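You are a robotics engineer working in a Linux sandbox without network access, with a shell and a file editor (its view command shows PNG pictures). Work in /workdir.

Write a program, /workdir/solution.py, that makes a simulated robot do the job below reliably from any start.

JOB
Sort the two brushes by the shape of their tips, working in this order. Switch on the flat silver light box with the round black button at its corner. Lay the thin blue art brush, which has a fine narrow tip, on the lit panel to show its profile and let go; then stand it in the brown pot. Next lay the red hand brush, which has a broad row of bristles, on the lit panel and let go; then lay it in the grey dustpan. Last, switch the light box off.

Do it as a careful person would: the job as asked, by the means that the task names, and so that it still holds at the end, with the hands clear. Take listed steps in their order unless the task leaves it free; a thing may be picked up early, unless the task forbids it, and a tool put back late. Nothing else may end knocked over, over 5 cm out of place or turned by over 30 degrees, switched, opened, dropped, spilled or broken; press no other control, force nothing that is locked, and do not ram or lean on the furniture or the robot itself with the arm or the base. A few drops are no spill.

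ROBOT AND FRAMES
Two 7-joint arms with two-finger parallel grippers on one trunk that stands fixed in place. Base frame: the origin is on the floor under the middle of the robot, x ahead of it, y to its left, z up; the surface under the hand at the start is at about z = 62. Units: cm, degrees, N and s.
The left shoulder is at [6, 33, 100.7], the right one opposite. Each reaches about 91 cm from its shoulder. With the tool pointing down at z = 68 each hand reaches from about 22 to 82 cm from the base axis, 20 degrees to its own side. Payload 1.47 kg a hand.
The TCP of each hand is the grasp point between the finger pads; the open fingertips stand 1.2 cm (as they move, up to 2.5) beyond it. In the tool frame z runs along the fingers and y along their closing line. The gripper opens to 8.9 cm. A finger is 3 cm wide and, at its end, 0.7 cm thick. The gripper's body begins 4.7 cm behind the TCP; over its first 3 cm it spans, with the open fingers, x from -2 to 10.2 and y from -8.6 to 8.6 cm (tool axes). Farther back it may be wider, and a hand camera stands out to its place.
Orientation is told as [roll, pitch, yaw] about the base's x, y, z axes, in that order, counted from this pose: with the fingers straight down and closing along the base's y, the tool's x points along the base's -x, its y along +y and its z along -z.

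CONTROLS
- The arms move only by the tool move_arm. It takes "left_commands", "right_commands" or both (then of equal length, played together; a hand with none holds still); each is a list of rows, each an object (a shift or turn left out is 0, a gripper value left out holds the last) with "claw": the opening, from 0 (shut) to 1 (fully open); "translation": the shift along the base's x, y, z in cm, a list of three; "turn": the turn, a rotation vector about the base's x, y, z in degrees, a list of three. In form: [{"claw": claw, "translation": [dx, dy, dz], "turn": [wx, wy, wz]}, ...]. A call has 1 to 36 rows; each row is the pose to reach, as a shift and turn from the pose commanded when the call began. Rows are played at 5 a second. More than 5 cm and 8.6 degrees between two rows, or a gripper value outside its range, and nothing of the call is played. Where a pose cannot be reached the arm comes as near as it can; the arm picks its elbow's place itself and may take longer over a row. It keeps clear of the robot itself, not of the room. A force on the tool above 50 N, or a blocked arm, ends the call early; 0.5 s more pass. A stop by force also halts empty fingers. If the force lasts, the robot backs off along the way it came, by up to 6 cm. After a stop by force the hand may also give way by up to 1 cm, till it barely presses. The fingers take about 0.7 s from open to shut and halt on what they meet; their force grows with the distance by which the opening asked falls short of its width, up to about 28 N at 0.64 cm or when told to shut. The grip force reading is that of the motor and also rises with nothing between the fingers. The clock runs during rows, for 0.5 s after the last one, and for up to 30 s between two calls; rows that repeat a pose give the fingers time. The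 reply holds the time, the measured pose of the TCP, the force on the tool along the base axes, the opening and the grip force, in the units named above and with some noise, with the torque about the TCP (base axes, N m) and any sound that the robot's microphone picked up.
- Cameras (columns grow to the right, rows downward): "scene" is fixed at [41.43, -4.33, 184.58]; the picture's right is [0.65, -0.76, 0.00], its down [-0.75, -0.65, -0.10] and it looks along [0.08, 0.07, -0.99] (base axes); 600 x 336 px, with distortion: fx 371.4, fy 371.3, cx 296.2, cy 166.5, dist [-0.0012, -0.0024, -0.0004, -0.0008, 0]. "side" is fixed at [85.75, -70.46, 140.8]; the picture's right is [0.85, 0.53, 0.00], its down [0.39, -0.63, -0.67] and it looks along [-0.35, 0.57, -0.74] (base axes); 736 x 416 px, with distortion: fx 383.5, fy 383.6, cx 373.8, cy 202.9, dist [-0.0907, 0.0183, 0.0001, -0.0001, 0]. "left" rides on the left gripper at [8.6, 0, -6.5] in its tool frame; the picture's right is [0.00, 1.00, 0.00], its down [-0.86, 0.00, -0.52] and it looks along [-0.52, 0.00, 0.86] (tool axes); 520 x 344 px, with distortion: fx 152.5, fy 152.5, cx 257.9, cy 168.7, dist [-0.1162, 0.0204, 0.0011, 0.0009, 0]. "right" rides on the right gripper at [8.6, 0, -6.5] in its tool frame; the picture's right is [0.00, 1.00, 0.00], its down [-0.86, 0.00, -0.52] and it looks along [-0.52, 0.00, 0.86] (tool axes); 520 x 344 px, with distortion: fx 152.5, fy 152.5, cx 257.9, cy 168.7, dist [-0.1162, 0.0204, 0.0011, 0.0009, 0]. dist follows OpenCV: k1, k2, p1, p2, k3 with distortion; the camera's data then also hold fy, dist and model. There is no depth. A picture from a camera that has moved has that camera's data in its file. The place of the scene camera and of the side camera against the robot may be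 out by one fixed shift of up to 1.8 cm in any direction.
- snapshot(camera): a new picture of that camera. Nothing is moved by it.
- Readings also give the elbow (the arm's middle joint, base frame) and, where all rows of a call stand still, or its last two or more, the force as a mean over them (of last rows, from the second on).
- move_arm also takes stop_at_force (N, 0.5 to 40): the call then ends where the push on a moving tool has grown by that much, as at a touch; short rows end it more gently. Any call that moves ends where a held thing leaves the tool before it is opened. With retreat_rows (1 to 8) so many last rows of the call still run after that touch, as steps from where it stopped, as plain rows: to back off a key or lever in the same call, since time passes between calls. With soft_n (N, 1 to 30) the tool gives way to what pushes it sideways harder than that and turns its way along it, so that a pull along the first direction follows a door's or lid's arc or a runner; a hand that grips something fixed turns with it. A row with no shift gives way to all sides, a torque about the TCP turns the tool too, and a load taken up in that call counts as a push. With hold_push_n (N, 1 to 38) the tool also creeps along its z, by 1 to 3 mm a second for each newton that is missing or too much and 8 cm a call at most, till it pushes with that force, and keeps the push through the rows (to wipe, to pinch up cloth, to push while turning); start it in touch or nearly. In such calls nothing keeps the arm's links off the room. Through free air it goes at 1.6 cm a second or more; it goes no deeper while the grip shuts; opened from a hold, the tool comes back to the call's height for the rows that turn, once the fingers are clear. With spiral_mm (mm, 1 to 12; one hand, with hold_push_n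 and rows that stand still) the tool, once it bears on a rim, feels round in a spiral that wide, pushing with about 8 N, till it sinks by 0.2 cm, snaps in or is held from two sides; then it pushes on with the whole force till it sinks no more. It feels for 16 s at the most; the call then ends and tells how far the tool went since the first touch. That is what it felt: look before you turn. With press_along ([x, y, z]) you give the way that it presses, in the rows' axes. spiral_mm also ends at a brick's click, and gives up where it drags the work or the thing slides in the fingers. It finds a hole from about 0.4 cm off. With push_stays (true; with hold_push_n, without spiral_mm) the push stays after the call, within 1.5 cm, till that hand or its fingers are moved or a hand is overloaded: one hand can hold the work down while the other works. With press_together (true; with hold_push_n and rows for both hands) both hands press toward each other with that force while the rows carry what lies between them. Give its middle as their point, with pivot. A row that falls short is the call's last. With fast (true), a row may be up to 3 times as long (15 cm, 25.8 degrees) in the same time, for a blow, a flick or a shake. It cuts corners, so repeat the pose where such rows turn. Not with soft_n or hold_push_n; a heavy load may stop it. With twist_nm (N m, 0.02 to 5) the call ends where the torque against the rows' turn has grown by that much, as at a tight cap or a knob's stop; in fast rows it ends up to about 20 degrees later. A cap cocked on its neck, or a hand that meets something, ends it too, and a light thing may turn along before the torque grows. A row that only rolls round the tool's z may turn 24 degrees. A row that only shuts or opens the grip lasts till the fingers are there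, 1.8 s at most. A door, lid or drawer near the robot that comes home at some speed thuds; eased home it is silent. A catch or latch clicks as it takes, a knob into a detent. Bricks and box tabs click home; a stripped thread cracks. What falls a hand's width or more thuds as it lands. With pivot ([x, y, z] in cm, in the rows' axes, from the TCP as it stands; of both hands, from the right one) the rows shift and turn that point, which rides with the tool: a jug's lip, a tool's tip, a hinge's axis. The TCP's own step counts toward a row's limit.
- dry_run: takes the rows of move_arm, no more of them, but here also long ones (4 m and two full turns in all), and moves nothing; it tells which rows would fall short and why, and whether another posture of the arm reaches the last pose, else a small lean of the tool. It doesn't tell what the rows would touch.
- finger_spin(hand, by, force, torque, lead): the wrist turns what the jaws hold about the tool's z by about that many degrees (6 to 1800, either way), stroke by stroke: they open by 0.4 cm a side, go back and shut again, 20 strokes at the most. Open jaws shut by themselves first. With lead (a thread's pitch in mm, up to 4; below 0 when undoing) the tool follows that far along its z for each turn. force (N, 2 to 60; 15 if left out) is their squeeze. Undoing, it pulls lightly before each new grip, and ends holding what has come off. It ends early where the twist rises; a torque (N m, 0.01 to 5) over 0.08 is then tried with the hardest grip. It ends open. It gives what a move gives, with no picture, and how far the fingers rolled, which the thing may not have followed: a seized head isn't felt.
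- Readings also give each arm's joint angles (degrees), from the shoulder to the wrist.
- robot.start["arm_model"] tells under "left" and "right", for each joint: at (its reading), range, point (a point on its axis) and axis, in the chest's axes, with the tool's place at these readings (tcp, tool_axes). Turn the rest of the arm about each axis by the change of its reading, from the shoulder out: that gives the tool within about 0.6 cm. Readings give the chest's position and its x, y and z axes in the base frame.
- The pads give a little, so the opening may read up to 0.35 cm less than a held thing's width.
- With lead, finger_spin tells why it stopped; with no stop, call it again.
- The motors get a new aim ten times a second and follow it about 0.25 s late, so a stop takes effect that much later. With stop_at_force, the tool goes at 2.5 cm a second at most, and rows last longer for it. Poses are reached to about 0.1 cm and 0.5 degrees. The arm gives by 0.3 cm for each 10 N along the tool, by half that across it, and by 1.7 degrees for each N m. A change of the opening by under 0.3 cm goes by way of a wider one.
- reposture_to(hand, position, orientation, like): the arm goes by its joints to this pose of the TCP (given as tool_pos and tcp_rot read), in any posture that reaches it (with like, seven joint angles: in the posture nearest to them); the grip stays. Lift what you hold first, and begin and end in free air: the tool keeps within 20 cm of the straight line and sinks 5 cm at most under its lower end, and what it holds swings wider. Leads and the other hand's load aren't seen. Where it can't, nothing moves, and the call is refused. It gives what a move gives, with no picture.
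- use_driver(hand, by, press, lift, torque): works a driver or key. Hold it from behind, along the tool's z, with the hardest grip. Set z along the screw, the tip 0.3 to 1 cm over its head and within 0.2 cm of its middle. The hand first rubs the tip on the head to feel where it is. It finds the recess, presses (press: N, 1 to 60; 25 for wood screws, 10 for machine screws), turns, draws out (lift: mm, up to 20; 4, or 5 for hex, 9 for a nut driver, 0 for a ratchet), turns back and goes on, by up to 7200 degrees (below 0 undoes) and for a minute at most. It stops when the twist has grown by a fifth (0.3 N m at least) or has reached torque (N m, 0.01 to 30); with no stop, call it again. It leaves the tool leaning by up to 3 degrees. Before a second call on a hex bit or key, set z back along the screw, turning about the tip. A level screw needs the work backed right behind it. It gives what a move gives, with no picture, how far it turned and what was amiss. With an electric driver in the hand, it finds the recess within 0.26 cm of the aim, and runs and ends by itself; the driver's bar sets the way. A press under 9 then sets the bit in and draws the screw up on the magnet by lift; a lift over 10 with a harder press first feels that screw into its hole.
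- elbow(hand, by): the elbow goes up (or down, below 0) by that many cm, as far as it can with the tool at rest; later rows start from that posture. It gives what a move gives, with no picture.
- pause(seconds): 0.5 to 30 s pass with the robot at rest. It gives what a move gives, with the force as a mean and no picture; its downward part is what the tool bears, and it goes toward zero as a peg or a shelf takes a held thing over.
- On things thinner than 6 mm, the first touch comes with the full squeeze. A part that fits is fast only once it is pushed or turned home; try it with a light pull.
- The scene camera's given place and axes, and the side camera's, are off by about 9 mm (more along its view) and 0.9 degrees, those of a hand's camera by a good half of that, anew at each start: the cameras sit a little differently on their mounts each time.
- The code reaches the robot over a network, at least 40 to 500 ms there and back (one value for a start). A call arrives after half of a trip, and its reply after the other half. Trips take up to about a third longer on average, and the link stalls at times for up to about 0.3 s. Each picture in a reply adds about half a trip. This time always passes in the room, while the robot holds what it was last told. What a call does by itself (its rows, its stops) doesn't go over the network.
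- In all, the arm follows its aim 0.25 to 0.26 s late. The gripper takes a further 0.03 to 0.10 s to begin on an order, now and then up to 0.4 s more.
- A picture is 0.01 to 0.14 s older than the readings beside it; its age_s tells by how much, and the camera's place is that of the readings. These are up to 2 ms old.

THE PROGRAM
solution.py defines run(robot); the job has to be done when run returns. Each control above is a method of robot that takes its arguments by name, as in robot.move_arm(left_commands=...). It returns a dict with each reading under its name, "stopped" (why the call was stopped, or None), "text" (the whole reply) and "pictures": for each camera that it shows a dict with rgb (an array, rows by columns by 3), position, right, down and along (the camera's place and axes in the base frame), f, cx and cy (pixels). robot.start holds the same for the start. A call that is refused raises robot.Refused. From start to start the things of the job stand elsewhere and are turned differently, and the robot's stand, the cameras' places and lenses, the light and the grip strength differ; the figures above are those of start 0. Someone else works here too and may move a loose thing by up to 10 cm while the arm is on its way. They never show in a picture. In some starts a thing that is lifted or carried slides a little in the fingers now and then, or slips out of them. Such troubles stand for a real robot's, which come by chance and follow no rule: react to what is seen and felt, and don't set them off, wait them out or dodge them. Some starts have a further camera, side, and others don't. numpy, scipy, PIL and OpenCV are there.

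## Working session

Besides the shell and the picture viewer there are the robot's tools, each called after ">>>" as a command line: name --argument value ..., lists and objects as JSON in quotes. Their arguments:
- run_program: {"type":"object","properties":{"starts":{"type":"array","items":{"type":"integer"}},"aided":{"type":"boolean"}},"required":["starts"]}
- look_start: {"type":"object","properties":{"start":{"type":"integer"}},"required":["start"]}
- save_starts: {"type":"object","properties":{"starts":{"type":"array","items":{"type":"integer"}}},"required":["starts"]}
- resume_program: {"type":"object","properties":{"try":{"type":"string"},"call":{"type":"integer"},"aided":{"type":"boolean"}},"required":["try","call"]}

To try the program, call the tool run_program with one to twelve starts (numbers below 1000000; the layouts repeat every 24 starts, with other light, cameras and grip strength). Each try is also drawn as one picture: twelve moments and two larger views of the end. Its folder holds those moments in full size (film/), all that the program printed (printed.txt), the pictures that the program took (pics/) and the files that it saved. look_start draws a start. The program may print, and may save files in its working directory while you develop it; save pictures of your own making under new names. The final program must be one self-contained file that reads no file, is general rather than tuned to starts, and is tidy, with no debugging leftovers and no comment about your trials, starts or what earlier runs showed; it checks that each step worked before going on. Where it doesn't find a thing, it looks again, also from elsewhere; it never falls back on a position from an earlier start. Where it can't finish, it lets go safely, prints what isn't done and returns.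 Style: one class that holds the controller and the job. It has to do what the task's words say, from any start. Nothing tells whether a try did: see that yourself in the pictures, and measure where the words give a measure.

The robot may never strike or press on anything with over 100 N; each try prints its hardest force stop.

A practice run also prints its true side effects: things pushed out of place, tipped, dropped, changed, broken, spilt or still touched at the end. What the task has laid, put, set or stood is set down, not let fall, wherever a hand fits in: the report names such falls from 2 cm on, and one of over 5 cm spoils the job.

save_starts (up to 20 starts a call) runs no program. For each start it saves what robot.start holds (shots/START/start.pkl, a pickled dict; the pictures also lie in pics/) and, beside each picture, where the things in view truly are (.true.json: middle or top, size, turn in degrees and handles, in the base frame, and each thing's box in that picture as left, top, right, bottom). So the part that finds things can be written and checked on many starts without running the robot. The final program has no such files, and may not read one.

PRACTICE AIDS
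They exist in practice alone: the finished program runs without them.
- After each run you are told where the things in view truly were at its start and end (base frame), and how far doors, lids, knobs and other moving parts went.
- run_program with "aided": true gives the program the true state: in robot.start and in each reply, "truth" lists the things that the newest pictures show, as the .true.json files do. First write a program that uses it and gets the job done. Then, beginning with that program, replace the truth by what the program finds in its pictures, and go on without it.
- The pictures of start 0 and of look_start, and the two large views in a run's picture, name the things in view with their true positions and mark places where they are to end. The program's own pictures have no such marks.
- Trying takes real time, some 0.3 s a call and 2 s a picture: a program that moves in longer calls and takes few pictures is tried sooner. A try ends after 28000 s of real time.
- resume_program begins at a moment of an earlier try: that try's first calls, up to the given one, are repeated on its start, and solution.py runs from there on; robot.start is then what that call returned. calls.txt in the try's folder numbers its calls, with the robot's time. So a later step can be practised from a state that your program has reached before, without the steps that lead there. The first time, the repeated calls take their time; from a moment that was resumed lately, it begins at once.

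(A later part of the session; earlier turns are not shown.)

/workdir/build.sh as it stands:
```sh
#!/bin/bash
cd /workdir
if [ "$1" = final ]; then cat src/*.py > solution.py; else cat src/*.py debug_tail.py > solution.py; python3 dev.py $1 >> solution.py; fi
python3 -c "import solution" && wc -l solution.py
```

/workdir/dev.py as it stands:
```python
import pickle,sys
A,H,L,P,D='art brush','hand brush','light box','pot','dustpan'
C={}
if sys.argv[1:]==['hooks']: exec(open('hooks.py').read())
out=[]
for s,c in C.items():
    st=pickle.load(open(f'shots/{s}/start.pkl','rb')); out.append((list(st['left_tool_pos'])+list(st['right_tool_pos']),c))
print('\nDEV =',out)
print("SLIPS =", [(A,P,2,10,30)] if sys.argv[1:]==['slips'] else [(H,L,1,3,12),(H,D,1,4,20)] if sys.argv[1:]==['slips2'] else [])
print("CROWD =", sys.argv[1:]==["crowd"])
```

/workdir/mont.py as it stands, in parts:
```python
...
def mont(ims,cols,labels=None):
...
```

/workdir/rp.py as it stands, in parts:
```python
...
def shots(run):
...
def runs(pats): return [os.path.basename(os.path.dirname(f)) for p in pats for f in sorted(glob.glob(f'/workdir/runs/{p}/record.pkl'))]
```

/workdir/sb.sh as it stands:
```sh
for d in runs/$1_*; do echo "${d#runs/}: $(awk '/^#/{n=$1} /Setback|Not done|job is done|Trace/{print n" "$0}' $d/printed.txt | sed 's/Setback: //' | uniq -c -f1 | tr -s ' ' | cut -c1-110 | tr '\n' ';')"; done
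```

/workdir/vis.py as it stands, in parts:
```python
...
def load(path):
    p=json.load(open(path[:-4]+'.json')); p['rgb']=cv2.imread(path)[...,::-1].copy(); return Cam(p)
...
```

>>> run_program --starts '[8,9,22,4,5,19]' --aided true

```text
start 8: the program ran to its end; ended at 246 s after 94 calls; force stops 0; side effects: none; picture: runs/044_start8/film.png
truly, at the start (base frame, cm): art brush middle [48.5, 20.3, 62.5], turned -52.0 degrees; light box top top [77.9, 10.0, 64.2], turned -90.0 degrees; brush water pot middle [59.4, 37.4, 66.2], turned -174.0 degrees; hand brush middle [48.1, -6.8, 65.9], turned -92.0 degrees; dustpan middle [71.5, -26.9, 65.2], turned -174.0 degrees
truly, at the end (base frame, cm): art brush middle [61.6, 40.4, 71.8], turned 56.0 degrees; light box top top [77.9, 10.0, 64.2], turned -90.0 degrees; brush water pot middle [59.4, 37.4, 66.2], turned -174.0 degrees; hand brush middle [65.3, -23.8, 66.3], turned -65.0 degrees; dustpan middle [71.5, -26.9, 65.2], turned -174.0 degrees; fixative sprayer trigger middle [19.5, -65.7, 98.0], turned to -0.0 degrees (shut 0.0, open 20.0); fixative sprayer middle [21.0, -63.0, 91.2], turned 60.0 degrees; cotton rag middle [43.5, -66.4, 80.3], its own corners [[31.5, -55.3, 80.3], [32.0, -76.9, 80.4], [53.9, -76.6, 80.3], [53.5, -55.1, 80.5]], 100% lying open
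truly, parts that move: top plan chest drawer slides from 0 (shut) to 613 (open) mm: 0 at the start, 0 to 0 on the way, 0 at the end; second plan chest drawer slides from 0 (shut) to 613 (open) mm: 0 at the start, 0 to 0 on the way, 0 at the end; light box power button slides from 0 (shut) to 2 (open) mm: -0 at the start, -0 to 1.3 on the way, -0 at the end; third plan chest drawer slides from 0 (shut) to 613 (open) mm: 0 at the start, 0 to 0 on the way, 0 at the end; fixative sprayer trigger turns from 0 (shut) to 20 (open) degrees: -0 at the start, -0 to -0 on the way, -0 at the end; desk lamp switch slides from 0 (shut) to 2 (open) mm: -0 at the start, -0 to -0 on the way, -0 at the end

start 9: the program ran to its end; ended at 296 s after 105 calls; force stops 0; side effects: none; picture: runs/044_start9/film.png
truly, at the start (base frame, cm): light box power button middle [58.0, -6.5, 64.2], slid to -0.0 (shut 0.0, open 0.2); art brush middle [37.5, 4.2, 62.5], turned 90.0 degrees; light box top top [72.9, 10.0, 64.2], turned -90.0 degrees; brush water pot middle [50.9, 49.8, 66.2], turned 131.0 degrees; hand brush middle [46.0, 3.1, 65.9], turned -90.0 degrees; dustpan middle [81.6, -30.4, 65.2], turned 162.0 degrees; paper blending stump middle [66.0, 43.0, 62.7], turned -90.0 degrees; light box middle [72.0, 10.0, 63.1], turned -90.0 degrees; desk lamp middle [80.5, 40.0, 84.8], turned -65.0 degrees; top plan chest drawer middle [65.5, 7.0, 53.2], slid to 0.0 (shut 0.0, open 61.3)
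truly, at the end (base frame, cm): light box power button middle [58.0, -6.5, 64.2], slid to -0.0 (shut 0.0, open 0.2); art brush middle [51.7, 53.5, 71.9], turned 76.0 degrees; light box top top [72.9, 10.0, 64.2], turned -90.0 degrees; brush water pot middle [50.9, 49.8, 66.2], turned 131.0 degrees; hand brush middle [72.9, -32.2, 66.3], turned 43.0 degrees; dustpan middle [81.6, -30.4, 65.2], turned 162.0 degrees; cotton rag middle [38.5, -66.4, 80.3], its own corners [[26.5, -55.3, 80.3], [27.0, -76.9, 80.4], [48.9, -76.6, 80.3], [48.5, -55.1, 80.5]], 100% lying open
truly, parts that move: light box power button slides from 0 (shut) to 2 (open) mm: -0 at the start, -0 to 1.4 on the way, -0 at the end; top plan chest drawer slides from 0 (shut) to 613 (open) mm: 0 at the start, 0 to 0 on the way, 0 at the end; second plan chest drawer slides from 0 (shut) to 613 (open) mm: 0 at the start, 0 to 0 on the way, 0 at the end; third plan chest drawer slides from 0 (shut) to 613 (open) mm: 0 at the start, 0 to 0 on the way, 0 at the end; fourth plan chest drawer slides from 0 (shut) to 613 (open) mm: 0 at the start, 0 to 0 on the way, 0 at the end; desk lamp switch slides from 0 (shut) to 2 (open) mm: -0 at the start, -0 to -0 on the way, -0 at the end

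start 22: the program ran to its end; ended at 252 s after 97 calls; force stops 0; side effects: none; picture: runs/044_start22/film.png
truly, at the start (base frame, cm): light box power button middle [63.0, -11.5, 64.2], slid to -0.0 (shut 0.0, open 0.2); art brush middle [44.6, 10.5, 62.5], turned 84.0 degrees; light box top top [77.9, 5.0, 64.2], turned -90.0 degrees; brush water pot middle [52.5, 38.0, 66.2], turned -135.0 degrees; hand brush middle [51.5, -18.8, 65.9], turned -102.0 degrees; dustpan middle [81.9, -33.8, 65.2], turned -173.0 degrees; cotton rag middle [43.4, -71.4, 80.3], its own corners [[31.5, -60.3, 80.3], [32.0, -81.9, 80.4], [53.9, -81.6, 80.3], [53.5, -60.1, 80.5]], 100% lying open
truly, at the end (base frame, cm): light box power button middle [63.0, -11.5, 64.2], slid to -0.0 (shut 0.0, open 0.2); art brush middle [51.6, 41.6, 71.9], turned 101.0 degrees; light box top top [77.9, 5.0, 64.2], turned -90.0 degrees; brush water pot middle [52.5, 38.0, 66.2], turned -135.0 degrees; hand brush middle [77.1, -30.7, 66.3], turned -62.0 degrees; dustpan middle [81.9, -33.8, 65.2], turned -173.0 degrees
truly, parts that move: light box power button slides from 0 (shut) to 2 (open) mm: -0 at the start, -0 to 1.4 on the way, -0 at the end; top plan chest drawer slides from 0 (shut) to 613 (open) mm: 0 at the start, 0 to 0 on the way, 0 at the end; second plan chest drawer slides from 0 (shut) to 613 (open) mm: 0 at the start, 0 to 0 on the way, 0 at the end; third plan chest drawer slides from 0 (shut) to 613 (open) mm: 0 at the start, 0 to 0 on the way, 0 at the end; desk lamp switch slides from 0 (shut) to 2 (open) mm: -0 at the start, -0 to -0 on the way, -0 at the end

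start 4: the program ran to its end; ended at 224 s after 86 calls; force stops 0; side effects: none; picture: runs/044_start4/film.png
truly, at the start (base frame, cm): art brush middle [47.8, 23.1, 62.5], turned -43.0 degrees; light box top top [77.9, 5.0, 64.2], turned -90.0 degrees; brush water pot middle [53.7, 37.9, 66.2], turned -107.0 degrees; hand brush middle [51.0, -1.9, 65.9], turned -90.0 degrees; dustpan middle [57.0, -34.6, 65.2], turned 16.0 degrees
truly, at the end (base frame, cm): art brush middle [53.0, 41.6, 71.8], turned 102.0 degrees; light box top top [77.9, 5.0, 64.2], turned -90.0 degrees; brush water pot middle [53.7, 37.9, 66.2], turned -107.0 degrees; hand brush middle [60.5, -29.5, 66.3], turned -94.0 degrees; dustpan middle [57.0, -34.6, 65.2], turned 16.0 degrees
truly, parts that move: top plan chest drawer slides from 0 (shut) to 613 (open) mm: 0 at the start, 0 to 0 on the way, 0 at the end; second plan chest drawer slides from 0 (shut) to 613 (open) mm: 0 at the start, 0 to 0 on the way, 0 at the end; light box power button slides from 0 (shut) to 2 (open) mm: -0 at the start, -0 to 1.4 on the way, -0 at the end; third plan chest drawer slides from 0 (shut) to 613 (open) mm: 0 at the start, 0 to 0 on the way, 0 at the end; desk lamp switch slides from 0 (shut) to 2 (open) mm: -0 at the start, -0 to -0 on the way, -0 at the end

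start 5: the program ran to its end; ended at 226 s after 89 calls; force stops 0; side effects: none; picture: runs/044_start5/film.png
truly, at the start (base frame, cm): light box power button middle [58.0, -6.5, 64.2], slid to -0.0 (shut 0.0, open 0.2); art brush middle [39.4, 19.4, 62.5], turned -84.0 degrees; light box top top [72.9, 10.0, 64.2], turned -90.0 degrees; brush water pot middle [42.5, 41.5, 66.2], turned -96.0 degrees; hand brush middle [45.9, -12.1, 65.9], turned 112.0 degrees; dustpan middle [76.8, -31.7, 65.2], turned 174.0 degrees; light box middle [72.0, 10.0, 63.1], turned -90.0 degrees
truly, at the end (base frame, cm): light box power button middle [58.0, -6.5, 64.2], slid to -0.0 (shut 0.0, open 0.2); art brush middle [43.4, 45.1, 71.9], turned 73.0 degrees; light box top top [72.9, 10.0, 64.2], turned -90.0 degrees; brush water pot middle [42.5, 41.5, 66.2], turned -96.0 degrees; hand brush middle [72.0, -35.3, 66.3], turned 64.0 degrees; dustpan middle [76.8, -31.7, 65.2], turned 174.0 degrees; cotton rag middle [38.5, -66.4, 80.3], its own corners [[26.5, -55.3, 80.3], [27.0, -76.9, 80.4], [48.9, -76.6, 80.3], [48.5, -55.1, 80.5]], 100% lying open
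truly, parts that move: light box power button slides from 0 (shut) to 2 (open) mm: -0 at the start, -0 to 1.3 on the way, -0 at the end; top plan chest drawer slides from 0 (shut) to 613 (open) mm: 0 at the start, 0 to 0 on the way, 0 at the end; second plan chest drawer slides from 0 (shut) to 613 (open) mm: 0 at the start, 0 to 0 on the way, 0 at the end; third plan chest drawer slides from 0 (shut) to 613 (open) mm: 0 at the start, 0 to 0 on the way, 0 at the end; desk lamp switch slides from 0 (shut) to 2 (open) mm: -0 at the start, -0 to -0 on the way, -0 at the end; fourth plan chest drawer slides from 0 (shut) to 613 (open) mm: 0 at the start, 0 to 0 on the way, 0 at the end

start 19: the program ran to its end; ended at 298 s after 101 calls; force stops 0; side effects: none; picture: runs/044_start19/film.png
truly, at the start (base frame, cm): light box power button middle [58.0, -11.5, 64.2], slid to -0.0 (shut 0.0, open 0.2); art brush middle [38.4, 9.2, 62.5], turned -85.0 degrees; light box top top [72.9, 5.0, 64.2], turned -90.0 degrees; brush water pot middle [52.1, 45.0, 66.2], turned 29.0 degrees; hand brush middle [46.0, -1.9, 65.9], turned -90.0 degrees; dustpan middle [78.8, -34.6, 65.2], turned 166.0 degrees; light box middle [72.0, 5.0, 63.1], turned -90.0 degrees; paper blending stump middle [66.0, 38.0, 62.7], turned -90.0 degrees; desk lamp middle [80.5, 35.0, 84.8], turned -65.0 degrees; top plan chest drawer middle [65.5, 2.0, 53.2], slid to 0.0 (shut 0.0, open 61.3)
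truly, at the end (base frame, cm): light box power button middle [58.0, -11.5, 64.2], slid to -0.0 (shut 0.0, open 0.2); art brush middle [52.7, 48.7, 71.8], turned 81.0 degrees; light box top top [72.9, 5.0, 64.2], turned -90.0 degrees; brush water pot middle [52.1, 45.0, 66.2], turned 29.0 degrees; hand brush middle [74.7, -29.1, 66.3], turned -83.0 degrees; dustpan middle [78.8, -34.6, 65.2], turned 166.0 degrees
truly, parts that move: light box power button slides from 0 (shut) to 2 (open) mm: -0 at the start, -0 to 1.4 on the way, -0 at the end; top plan chest drawer slides from 0 (shut) to 613 (open) mm: 0 at the start, 0 to 0 on the way, 0 at the end; second plan chest drawer slides from 0 (shut) to 613 (open) mm: 0 at the start, 0 to 0 on the way, 0 at the end; third plan chest drawer slides from 0 (shut) to 613 (open) mm: 0 at the start, 0 to 0 on the way, 0 at the end; desk lamp switch slides from 0 (shut) to 2 (open) mm: -0 at the start, -0 to -0 on the way, -0 at the end
```

```bash
cd /workdir && bash sb.sh 044; ls runs/044_start8 runs/044_start8/pics | head -80; cat rp.py
```

```text
044_start19:  1 #101 The job is done.;
044_start22:  1 #97 The job is done.;
044_start4:  1 #86 The job is done.;
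044_start5:  1 #89 The job is done.;
044_start8:  1 #94 The job is done.;
044_start9:  1 #37 the art brush is not between the fingers; 1 #105 The job is done.;
runs/044_start8:
calls.txt
film
film.png
pics
printed.txt
record.pkl
solution.py

runs/044_start8/pics:
000_left.json
000_left.png
000_right.json
000_right.png
000_scene.json
000_scene.png
000_side.json
000_side.png
001_scene.json
001_scene.png
002_left.json
002_left.png
003_right.json
003_right.png
010_scene.json
010_scene.png
011_left.json
011_left.png
012_right.json
012_right.png
017_right.json
017_right.png
023_right.json
023_right.png
026_right.json
026_right.png
032_left.json
032_left.png
036_left.json
036_left.png
046_left.json
046_left.png
053_left.json
053_left.png
057_left.json
057_left.png
062_left.json
062_left.png
066_left.json
066_left.png
069_left.json
069_left.png
078_right.json
078_right.png
082_right.json
082_right.png
091_right.json
091_right.png
095_right.json
095_right.png
098_right.json
098_right.png
104_right.json
104_right.png
110_right.json
110_right.png
114_right.json
114_right.png
118_right.json
118_right.png
# replay harness: recorded snapshots with the state at that moment
import sys,glob,pickle,json,types,copy,os,numpy as np,cv2
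src=''.join(open(f).read() for f in sorted(glob.glob('/workdir/src/*.py')))
if os.environ.get('SRC'): src=open(os.environ['SRC']).read()
M=types.ModuleType('m'); exec(src,M.__dict__)
np.set_printoptions(precision=1,suppress=True,linewidth=220)
NAMES={"art brush":"art brush","hand brush":"hand brush","pot":"brush water pot","dustpan":"dustpan","light box":"light box"}
class R:
    Refused=KeyError
    def __init__(s,st): s.start=st
def pic(f):
    j=json.load(open(f[:-4]+'.json')); j['rgb']=cv2.imread(f)[...,::-1].copy(); return j
def shots(run):
    rec=pickle.load(open(f'/workdir/runs/{run}/record.pkl','rb'))
    fs=[f for f in sorted(glob.glob(f'/workdir/runs/{run}/pics/*.png')) if not os.path.basename(f).startswith('000_')]
    B0=M.BrushSorter(R(rec['start']))
    for k in ('scene','left','right'): B0.make_view(k,pic(f'/workdir/runs/{run}/pics/000_{k}.png'))
    for f,e in zip(fs,rec['log']):
        e['file']=f; e['run']=run
        def make(e=e,f=f):
            B=copy.copy(B0); B.rays=B0.rays; B.readings=dict(e['readings'])
            for k,v in copy.deepcopy(e['state']).items():
                if k=='solids': v={**v,**M.SOLIDS}
                k=='wood' or setattr(B,k,v)
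            p=pic(f); return B,B.make_view(e['camera'],p),p
        e['make']=make
        yield e
def true_pose(e,name):
    T=e['truth'].get(NAMES[name])
    if not T or not T.get('centre'): return None
    return np.array([*T['centre'],T['yaw']+90*(name=='light box'),T.get('tilt',0)])
def runs(pats): return [os.path.basename(os.path.dirname(f)) for p in pats for f in sorted(glob.glob(f'/workdir/runs/{p}/record.pkl'))]
```

View /workdir/runs/044_start9/film.png

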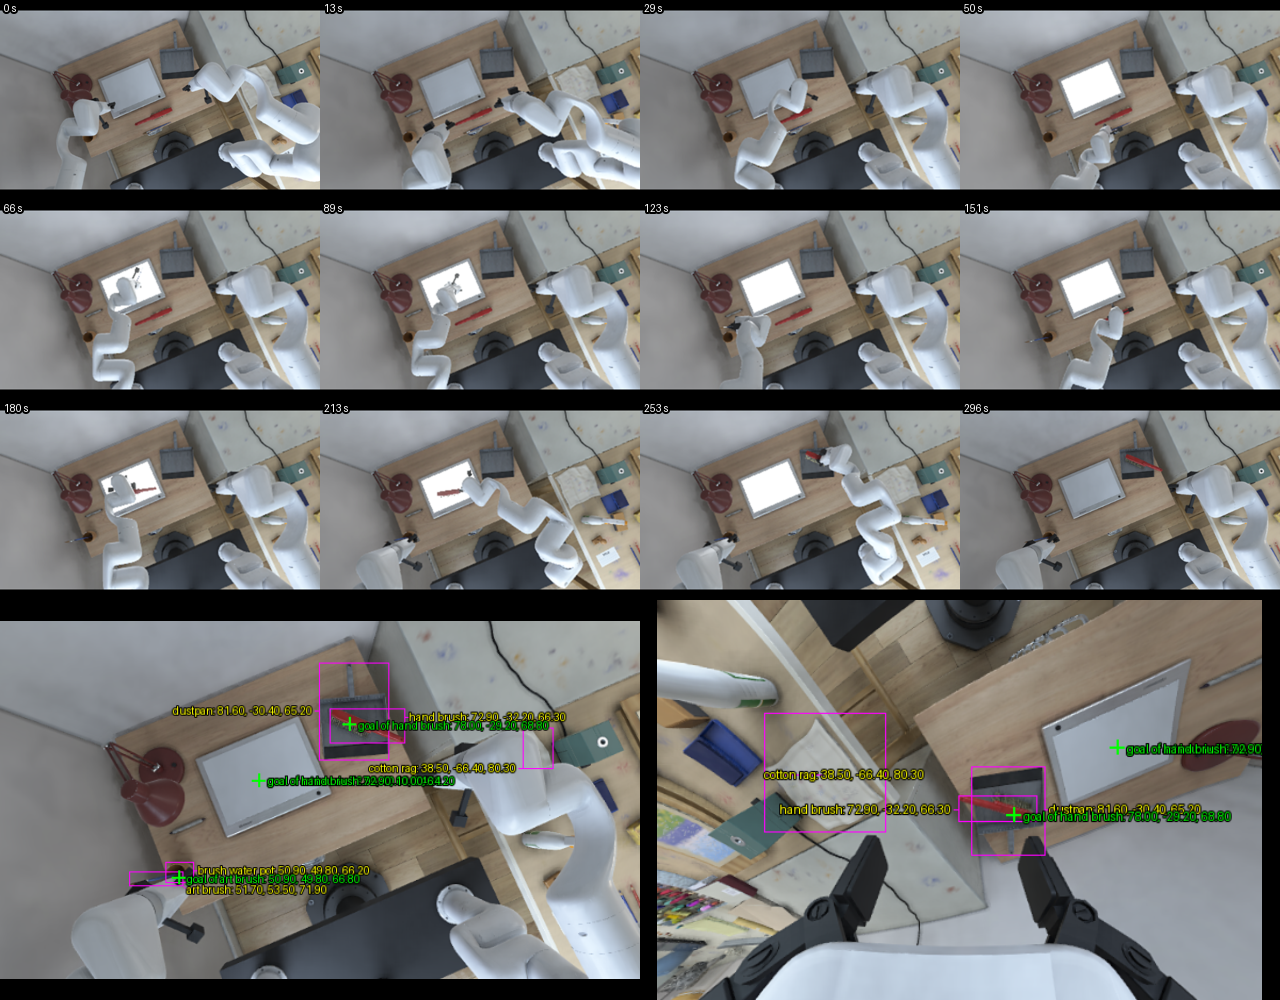

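```bash
cd /workdir && cat > t38.py <<'E'
# close looks after laying the hand brush (debug builds)
import sys; from rp import *; from mont import mont
ims=[];labs=[]
for run in runs(sys.argv[2:]):
    L=[e for e in shots(run) if e['why'][0]=='close_look' or True]
    rec=[e for e in L if 'hand brush' in e['state']['handled'] and e['state']['held'] is None and 'lay' in e['why'] or False]
    if not rec:
        print(run,[e['why'] for e in L][-8:])
    for e in rec:
        ims.append(cv2.resize(cv2.imread(e['file']),(520,344))[:300,60:460]); labs.append(f"{run[4:]} #{e['call']}")
cv2.imwrite('v/a.jpg',mont(ims,int(sys.argv[1]),labs),[1,88])
E
python3 t38.py 4 '044_*'
```

```text
044_start19 [['between_fingers', 'g'], ['glance', 'close_look'], ['glance', 'close_look'], ['between_fingers', 'g'], ['glance', 'close_look'], ['glance', 'close_look'], ['glance', 'switch'], ['switch', 'persist']]
044_start22 [['glance', 'close_look'], ['overlook', 'search'], ['glance', 'close_look'], ['between_fingers', 'g'], ['glance', 'close_look'], ['glance', 'close_look'], ['glance', 'switch'], ['switch', 'persist']]
044_start4 [['between_fingers', 'g'], ['glance', 'close_look'], ['glance', 'close_look'], ['between_fingers', 'g'], ['glance', 'close_look'], ['glance', 'close_look'], ['glance', 'switch'], ['switch', 'persist']]
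044_start5 [['between_fingers', 'g'], ['glance', 'close_look'], ['glance', 'close_look'], ['between_fingers', 'g'], ['glance', 'close_look'], ['glance', 'close_look'], ['glance', 'switch'], ['switch', 'persist']]
044_start8 [['between_fingers', 'g'], ['glance', 'close_look'], ['glance', 'close_look'], ['between_fingers', 'g'], ['glance', 'close_look'], ['glance', 'close_look'], ['glance', 'switch'], ['switch', 'persist']]
044_start9 [['glance', 'close_look'], ['glance', 'close_look'], ['glance', 'close_look'], ['between_fingers', 'g'], ['glance', 'close_look'], ['glance', 'close_look'], ['glance', 'switch'], ['switch', 'persist']]Traceback (most recent call last):
  File "/workdir/t38.py", line 11, in <module>
    cv2.imwrite('v/a.jpg',mont(ims,int(sys.argv[1]),labs),[1,88])
                          ~~~~^^^^^^^^^^^^^^^^^^^^^^^^^^^
  File "/workdir/mont.py", line 3, in mont
    h=max(i.shape[0] for i in ims); w=max(i.shape[1] for i in ims)
ValueError: max() iterable argument is empty
```

```bash
cd /workdir && sed -n 1,200p runs/043_start166/calls.txt | cut -c1-200 | head -60; cat runs/044_start8/pics/118_right.json | head -40
```

```text
1 0.1 s snapshot
2 0.3 s snapshot
3 0.6 s snapshot
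4 5.3 s elbow
5 8.4 s move_arm
6 9.7 s elbow
7 12.6 s move_arm
8 12.7 s snapshot
9 13.0 s snapshot
10 13.2 s snapshot
11 17.1 s elbow
12 20.0 s move_arm
13 23.5 s move_arm
14 23.7 s snapshot
15 26.6 s move_arm
16 29.8 s move_arm
17 32.3 s move_arm
18 32.4 s snapshot
19 35.2 s move_arm
20 35.4 s snapshot
21 43.6 s move_arm
22 47.2 s move_arm
23 47.4 s snapshot
24 50.1 s move_arm
25 55.5 s move_arm
26 55.6 s snapshot
27 57.2 s move_arm
28 59.3 s move_arm
29 60.9 s elbow
30 65.2 s move_arm
31 70.1 s move_arm
32 71.8 s move_arm
33 74.2 s move_arm
34 74.4 s snapshot
35 78.8 s move_arm
36 78.9 s snapshot
37 81.7 s move_arm
38 87.2 s move_arm
39 87.3 s snapshot
40 88.9 s move_arm
41 90.9 s move_arm
42 95.7 s move_arm
43 95.9 s snapshot
44 99.1 s move_arm
45 104.8 s move_arm
46 104.9 s snapshot
47 106.7 s move_arm
48 109.0 s move_arm
49 109.1 s snapshot
50 113.3 s elbow
51 117.5 s move_arm
52 121.6 s move_arm
53 122.6 s elbow
54 127.9 s move_arm
55 132.9 s move_arm
56 133.1 s snapshot
57 136.5 s move_arm
58 141.7 s move_arm
59 141.8 s snapshot
60 144.1 s move_arm
{"position": [60.74, 1.58, 91.25], "right": [0.9659, 0.2591, -0.0039], "down": [0.2232, -0.8242, 0.5205], "along": [0.1316, -0.5036, -0.8539], "f": 152.5, "cx": 257.9, "cy": 168.7, "fy": 152.5, "dist": [-0.1162, 0.0204, 0.0011, 0.0009, 0], "model": "radial", "age_s": 0.038}
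```

```bash
cd /workdir && sed -n '/^#5[5-9] /,$p' runs/044_start22/printed.txt | cut -c1-200 | head -70
```

```text
#55 elbo l t134 p[52.77, 28.18, 83.85] r[-0.3, -56.2, 90.3] F[0.7, -0.4, 0.1] w3.1 q[46, 32, -22, 110, -40, 74, -42] 
#56 move l t139 p[45.05, 32.53, 109.68] r[-0.5, 0.0, 27.2] F[-1.3, 1.5, -0.2] w8.83 q[31, -19, -25, 113, -8, 84, -145] 
#57 move r t144 p[57.7, -24.06, 94.27] r[0.0, 14.9, -155.3] F[-0.2, -0.5, 0.4] w6.27 q[1, 3, 8, 123, 6, 41, -20] 
#58 move r t149 p[52.34, -14.61, 78.91] r[-0.1, 30.1, 78.3] F[0.4, -0.6, -0.9] w6.27 q[28, 34, 3, 100, -25, 69, 147] 
#59 snap right
   pot: False [53.  38.6 62.   0. ]  d0.8 sc [0] 
   dustpan: False [ 81.8 -33.3  62.  187.4]  d2.0 sc [0] 
   hand brush: True [ 51.6 -19.1  62.  258.1]  d0.8 sc [(1.0, 1.0), (0.71, 0.96), 0, 0] err [ 0.1 -0.3] 0 tilt 0
#60 move r t153 p[52.06, -16.42, 76.35] r[-0.1, 30.1, 78.3] F[0.3, 0.2, 0.0] w6.27 q[27, 35, 2, 104, -26, 64, 147] 
#61 move r t158 p[51.16, -20.91, 68.54] r[-0.1, 30.1, 78.3] F[-0.1, 0.6, -0.2] w6.27 q[24, 42, 0, 109, -31, 53, 150] 
#62 snap right
   between_fingers ['right', 'hand brush'] -> True  (0.0s)
#63 move r t160 p[51.15, -20.88, 68.55] r[-0.1, 30.1, 78.3] F[0.8, 1.1, -0.2] w3.6 q[24, 42, 0, 109, -31, 53, 150] 
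#64 move r t162 p[51.11, -20.91, 72.6] r[-0.1, 30.0, 78.3] F[-0.3, 0.4, -3.5] w3.6 q[24, 36, 1, 111, -30, 56, 148] 
   out_of_balance ['right'] -> False  (0.0s)
   plan_ending ['light box'] -> (np.float64(5.662647055848592), array([ 72.1,   3.9,  70.8, 255. , -30. ]))  (1.2s)
#65 move r t167 p[66.09, -0.7, 75.72] r[0.3, 29.9, 166.5] F[0.2, 0.1, -2.5] w3.6 q[24, 48, 10, 90, -57, 33, 89] 
#66 move r t171 p[72.11, 3.83, 78.75] r[-0.1, 30.0, -105.2] F[-0.6, 0.3, -2.6] w3.6 q[-6, 75, 58, 63, -41, 44, -38] 
#67 move r t176 p[72.06, 3.9, 70.75] r[-0.1, 30.0, -105.2] F[-0.5, 0.0, -1.3] w3.6 q[-4, 84, 56, 59, -44, 40, -41] stopped in row 22 (right hand): the force on the tool changed by as much as was asked
   set_down [] -> -0.0008620855433036922  (0.0s)
#68 move r t178 p[72.05, 3.91, 70.78] r[0.0, 30.1, -105.2] F[0.0, -0.3, 0.6] w6.38 q[-4, 84, 56, 59, -44, 39, -41] 
#69 move r t180 p[70.52, -1.93, 81.14] r[0.0, 30.1, -105.2] F[-0.5, 0.2, 0.5] w6.38 q[-19, 68, 60, 78, -41, 42, -38] 
#70 snap right
   pot: False [53.  38.6 62.   0. ]  d0.8 sc [0] 
   dustpan: False [ 81.8 -33.3  62.  187.4]  d2.0 sc [0] 
   hand brush: True [71.5  2.3 64.2 74.8]  d0.8 sc [(0.99, 1.0), 0, 0, 0] err [0.  0.4] -0 tilt 0
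   panel_has_moved [] -> False  (0.0s)
#71 elbo r t184 p[70.56, -1.95, 81.13] r[0.0, 30.2, -105.2] F[-0.3, -0.2, 0.7] w6.38 q[3, 51, 25, 80, 11, 35, -67] 
#72 move r t188 p[75.87, -22.94, 83.85] r[0.0, -19.8, -59.9] F[-0.5, 0.3, -0.1] w8.85 q[9, 52, 8, 64, -29, 62, -93] 
#73 snap right
   dustpan: True [ 82.6 -33.2  62.  187.7]  d1.0 sc [(0.98, 1.0)] err [0.7 0.6] 1 tilt 0
   plan_grasp ['hand brush', 'dustpan'] -> (np.float64(4.885406596833483), 'right', array([  1.8,   0. ,   6.6, 180. , -30. ]), 0)  (0.8s)
   plan_grasp ['hand brush', 'dustpan'] -> (np.float64(4.885406596833483), 'right', array([  1.8,   0. ,   6.6, 180. , -30. ]), 0)  (0.8s)
#74 move r t194 p[70.51, -1.76, 81.07] r[-0.1, 29.8, -105.1] F[0.1, -0.5, 0.3] w6.37 q[2, 51, 25, 80, 10, 36, -66] 
#75 snap right
   pot: False [53.  38.6 62.   0. ]  d0.8 sc [0] 
   dustpan: False [ 82.6 -33.2  62.  187.7]  d1.0 sc [0] 
   hand brush: True [71.5  2.3 64.2 74.8]  d0.7 sc [(0.99, 1.0), 0, 0, 0] err [0.  0.4] -0 tilt 0
#76 move r t198 p[70.84, -0.31, 78.41] r[-0.1, 29.7, -105.1] F[-0.1, -0.1, 0.3] w6.37 q[5, 56, 25, 77, 9, 34, -65] 
#77 move r t203 p[72.04, 3.96, 70.67] r[-0.1, 29.7, -105.1] F[0.1, -0.3, 0.0] w6.37 q[12, 71, 23, 61, 7, 33, -64] 
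#78 snap right
   between_fingers ['right', 'hand brush'] -> True  (0.0s)
#79 move r t205 p[72.03, 3.95, 70.66] r[-0.1, 29.7, -105.1] F[-0.1, 0.2, -0.4] w3.62 q[12, 71, 23, 61, 7, 33, -64] 
#80 move r t207 p[71.96, 3.87, 74.59] r[-0.1, 29.7, -105.1] F[-0.8, -0.1, -1.6] w3.62 q[11, 66, 23, 64, 7, 35, -62] 
   out_of_balance ['right'] -> False  (0.0s)
   plan_ending ['dustpan'] -> (np.float64(3.3015768007541606), array([ 77.9, -31.5,  68.9, 477.7, -30. ]))  (0.1s)
#81 elbo r t208 p[71.99, 3.88, 74.6] r[-0.1, 29.7, -105.1] F[0.5, 0.5, -2.0] w3.62 q[18, 64, 12, 63, 22, 37, -69] 
#82 move r t214 p[77.9, -31.53, 76.87] r[0.1, 29.8, 118.0] F[0.0, -0.1, -2.6] w3.62 q[40, 75, -58, 67, 35, 50, 60] 
#83 snap right
   in hand: off [-0.3 -0.  -0.3] tilt 0
   pot: False [53.  38.6 62.   0. ]  d0.8 sc [0] 
   dustpan: True [ 82.8 -34.3  62.  187.6]  d2.6 sc [(0.56, 0.64)] err [ 0.9 -0.5] 1 tilt 0
#84 move r t217 p[78.07, -32.66, 75.76] r[0.1, 29.7, 118.0] F[0.4, 0.4, -2.6] w3.62 q[39, 76, -57, 66, 35, 49, 59] 
#85 move r t221 p[78.11, -32.61, 68.85] r[0.1, 29.7, 118.0] F[0.7, 1.0, -2.2] w3.62 q[36, 83, -54, 62, 35, 45, 62] stopped in row 18 (right hand): the force on the tool changed by as much as was asked
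   set_down [] -> -0.0008553241278406176  (0.0s)
#86 move r t223 p[78.07, -32.58, 68.83] r[0.0, 29.7, 118.0] F[-0.3, -0.8, -0.4] w6.36 q[36, 83, -54, 62, 35, 44, 62] 
#87 move r t225 p[75.3, -27.35, 79.25] r[0.0, 29.7, 118.0] F[-0.2, -0.9, 0.1] w6.36 q[48, 70, -58, 75, 32, 50, 62] 
#88 snap right
   pot: False [53.  38.6 62.   0. ]  d0.8 sc [0] 
   dustpan: False [ 82.8 -34.3  62.  187.6]  d2.6 sc [0] 
   hand brush: True [ 77.5 -31.   62.  298.1]  d0.8 sc [(1.0, 1.0), 0, 0, 0] err [ 0.4 -0.3] 0 tilt 1
   dustpan: True [ 82.8 -33.6  62.  186.7]  d1.0 sc [(0.74, 0.92)] err [0.9 0.2] -0 tilt 0
#89 elbo r t229 p[75.3, -27.33, 79.22] r[0.1, 30.0, 118.0] F[-0.6, -0.7, -0.9] w6.36 q[22, 52, -15, 75, -24, 48, 91] 
#90 move r t232 p[62.51, -11.42, 84.73] r[0.2, 0.2, 59.9] F[0.5, -0.2, 0.2] w0.0 q[27, 33, -8, 91, 5, 56, 138] 
#91 snap right
   pot: True [53.  38.6 62.   0. ]  d0.8 sc [(0.56, 0.99)] err [0.5 0.6] 0 tilt 0
   dustpan: False [ 82.8 -33.6  62.  186.7]  d1.0 sc [0] 
   glow [] -> 1.6871418952941895  (0.0s)
#92 move r t235 p[62.81, -11.79, 69.79] r[0.2, 0.2, 59.9] F[-0.1, -0.8, 1.2] w0.0 q[26, 49, -7, 92, 8, 40, 136] 
#93 move r t238 p[62.99, -11.74, 66.66] r[0.1, 0.2, 60.0] F[0.2, -0.5, 2.2] w0.0 q[26, 53, -6, 90, 8, 37, 135] stopped in row 12 (right hand): the force on the tool changed by as much as was asked; th
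```

```bash
cd /workdir && cat > ck.py <<'E'
# pictures after each letting go, and the last one (any build): python3 ck.py 'runs pattern'...
import sys,glob,os,cv2,json,numpy as np; from mont import mont
rows=[]
for d in [d for p in sys.argv[1:] for d in sorted(glob.glob('runs/'+p))]:
    C=[l.split() for l in open(d+'/calls.txt')]; t=np.array([float(c[1]) for c in C]); k=[c[3] for c in C]; dt=np.diff(t,prepend=0)
    fs=[f for f in sorted(glob.glob(d+'/pics/*.png')) if not os.path.basename(f).startswith('000_')]
    sn=[i for i,x in enumerate(k) if x=='snapshot']; out=[]
    for i,f in zip(sn,fs):
        if i>20 and k[i-1]==k[i-2]=='move_arm' and 1.2<dt[i-2]<2.45 and dt[i-1]<3.3 and (k[i-3]=='snapshot' and k[i-4]=='move_arm' and json.load(open(f))['position'][2]>0 if 0 else True) and dt[i-2]<dt[i-1]+0.3 and (dt[i-3]>2.6 or k[i-3]=='snapshot'): out.append((i,f))
    out=[o for o in out if o[1]!=fs[-1]]+[(sn[-1],fs[-1])]
    rows.append([(f"{d.split('start')[1]} #{i+1}",cv2.resize(cv2.imread(f)[10:290,80:440],(270,210),interpolation=cv2.INTER_AREA)) for i,f in out])
n=max(map(len,rows)); ims=[];labs=[]
for r in rows:
    r=r+[('',np.zeros((210,270,3),np.uint8))]*(n-len(r)); labs+=[x[0] for x in r]; ims+=[x[1] for x in r]
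cv2.imwrite('v/a.jpg',mont(ims,n,labs),[1,88]); print([len(r) for r in rows])
E
python3 ck.py '044_*'
```

```text
[6, 5, 5, 4, 5, 5]
```

View /workdir/v/a.jpg

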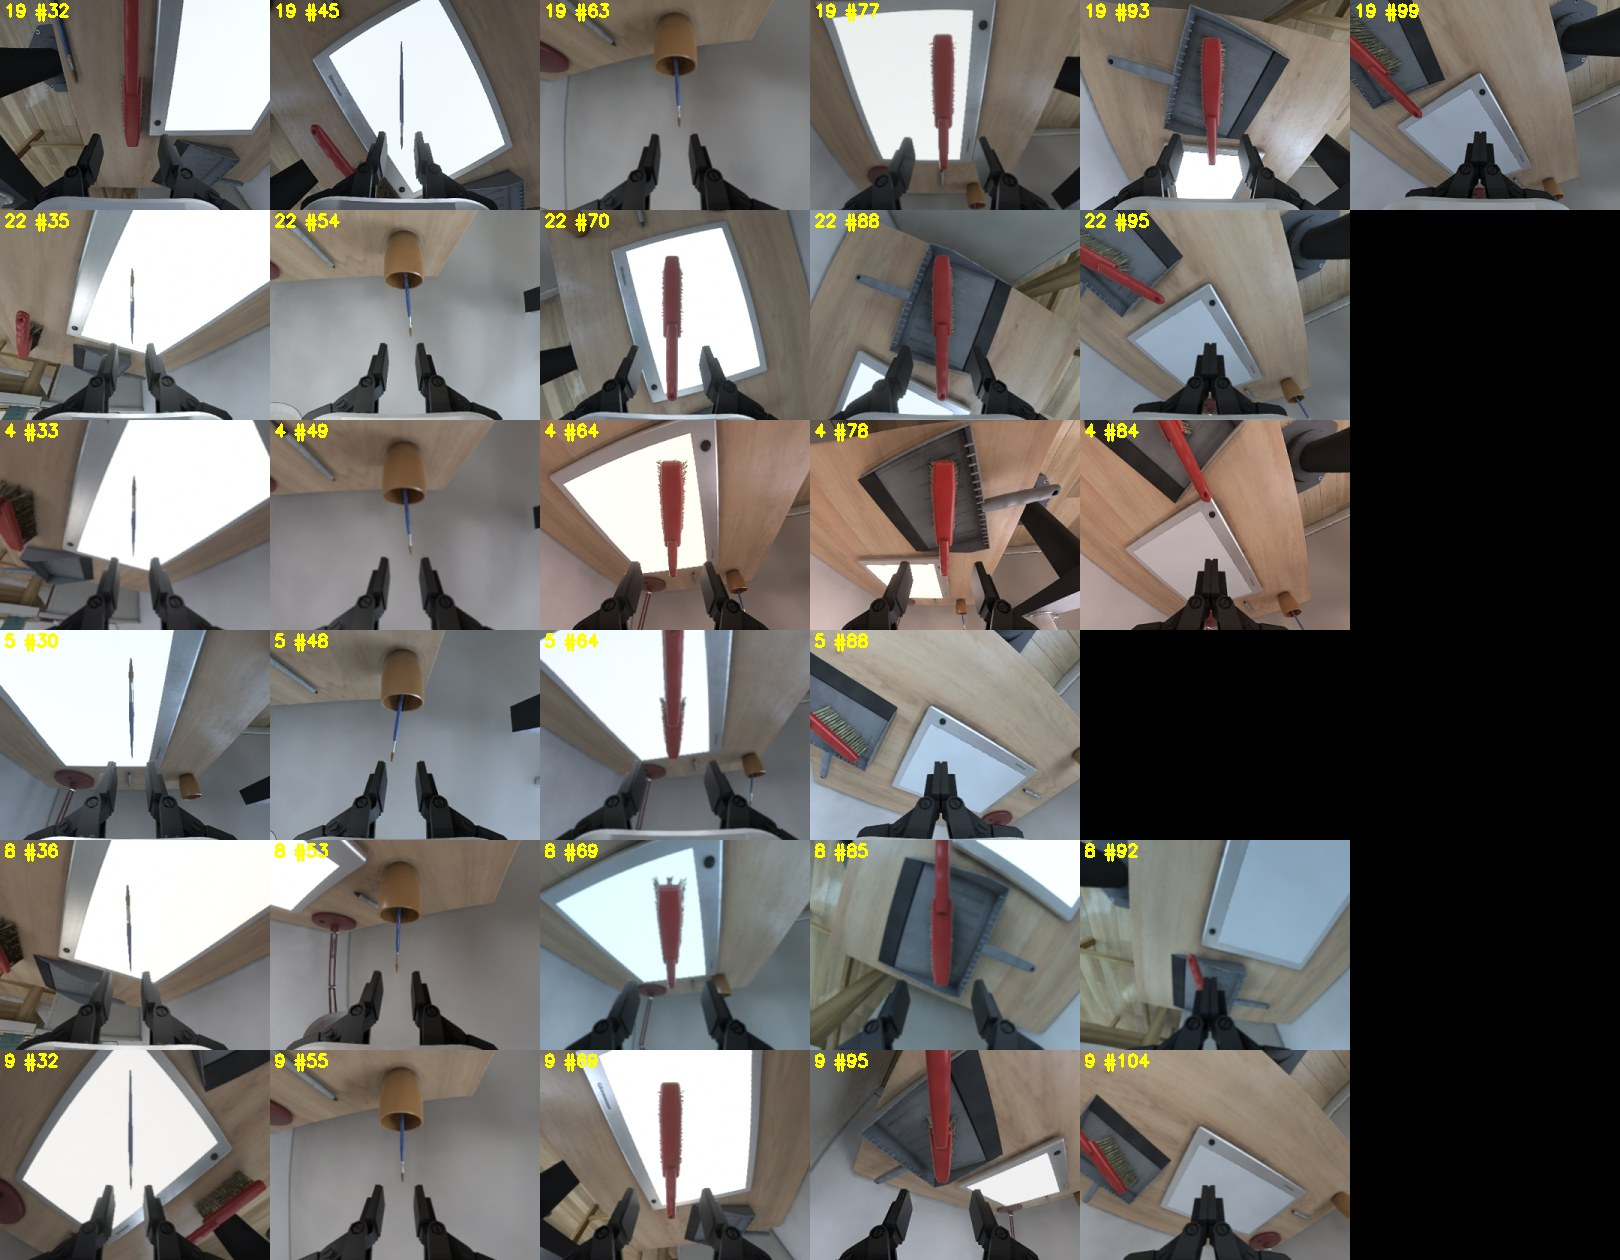

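```bash
cd /workdir && cp -r src bak/src_1900 && ./build.sh slips2 && cat fz.sh && (nohup ./fz.sh 0 48 2 > fz3.out 2>&1 &)
```

```text
1589 solution.py
#!/bin/bash
# fz.sh first count level
export OMP_NUM_THREADS=1 OPENBLAS_NUM_THREADS=1; cd /workdir; h=$(($1+$2/2))
python3 fz.py $1 $h $3 > f1.txt 2>&1 & python3 fz.py $h $(($1+$2)) $3 > f2.txt 2>&1; wait
cat f1.txt f2.txt > f.txt; echo "ok $(grep -c '^[0-9]* ok' f.txt) of $(wc -l < f.txt); wall: $(grep -o "wall [-0-9.]*" f.txt | cut -c6- | sort -n | head -20 | tr "\n" " ") swivel: $(grep -o "sw [0-9]*" f.txt | cut -c4- | sort -n | tail -8 | tr "\n" " ")"
grep "FAIL\|\['\|short\|no clear\|no way\|Error\|well within\|wall [-0-3]\.\|still" f.txt | sed 's/  */ /g; s/\.\]/]/g; s/\. / /g; s/art brush/A/g; s/hand brush/H/g' | cut -c1-${W:-300}
```

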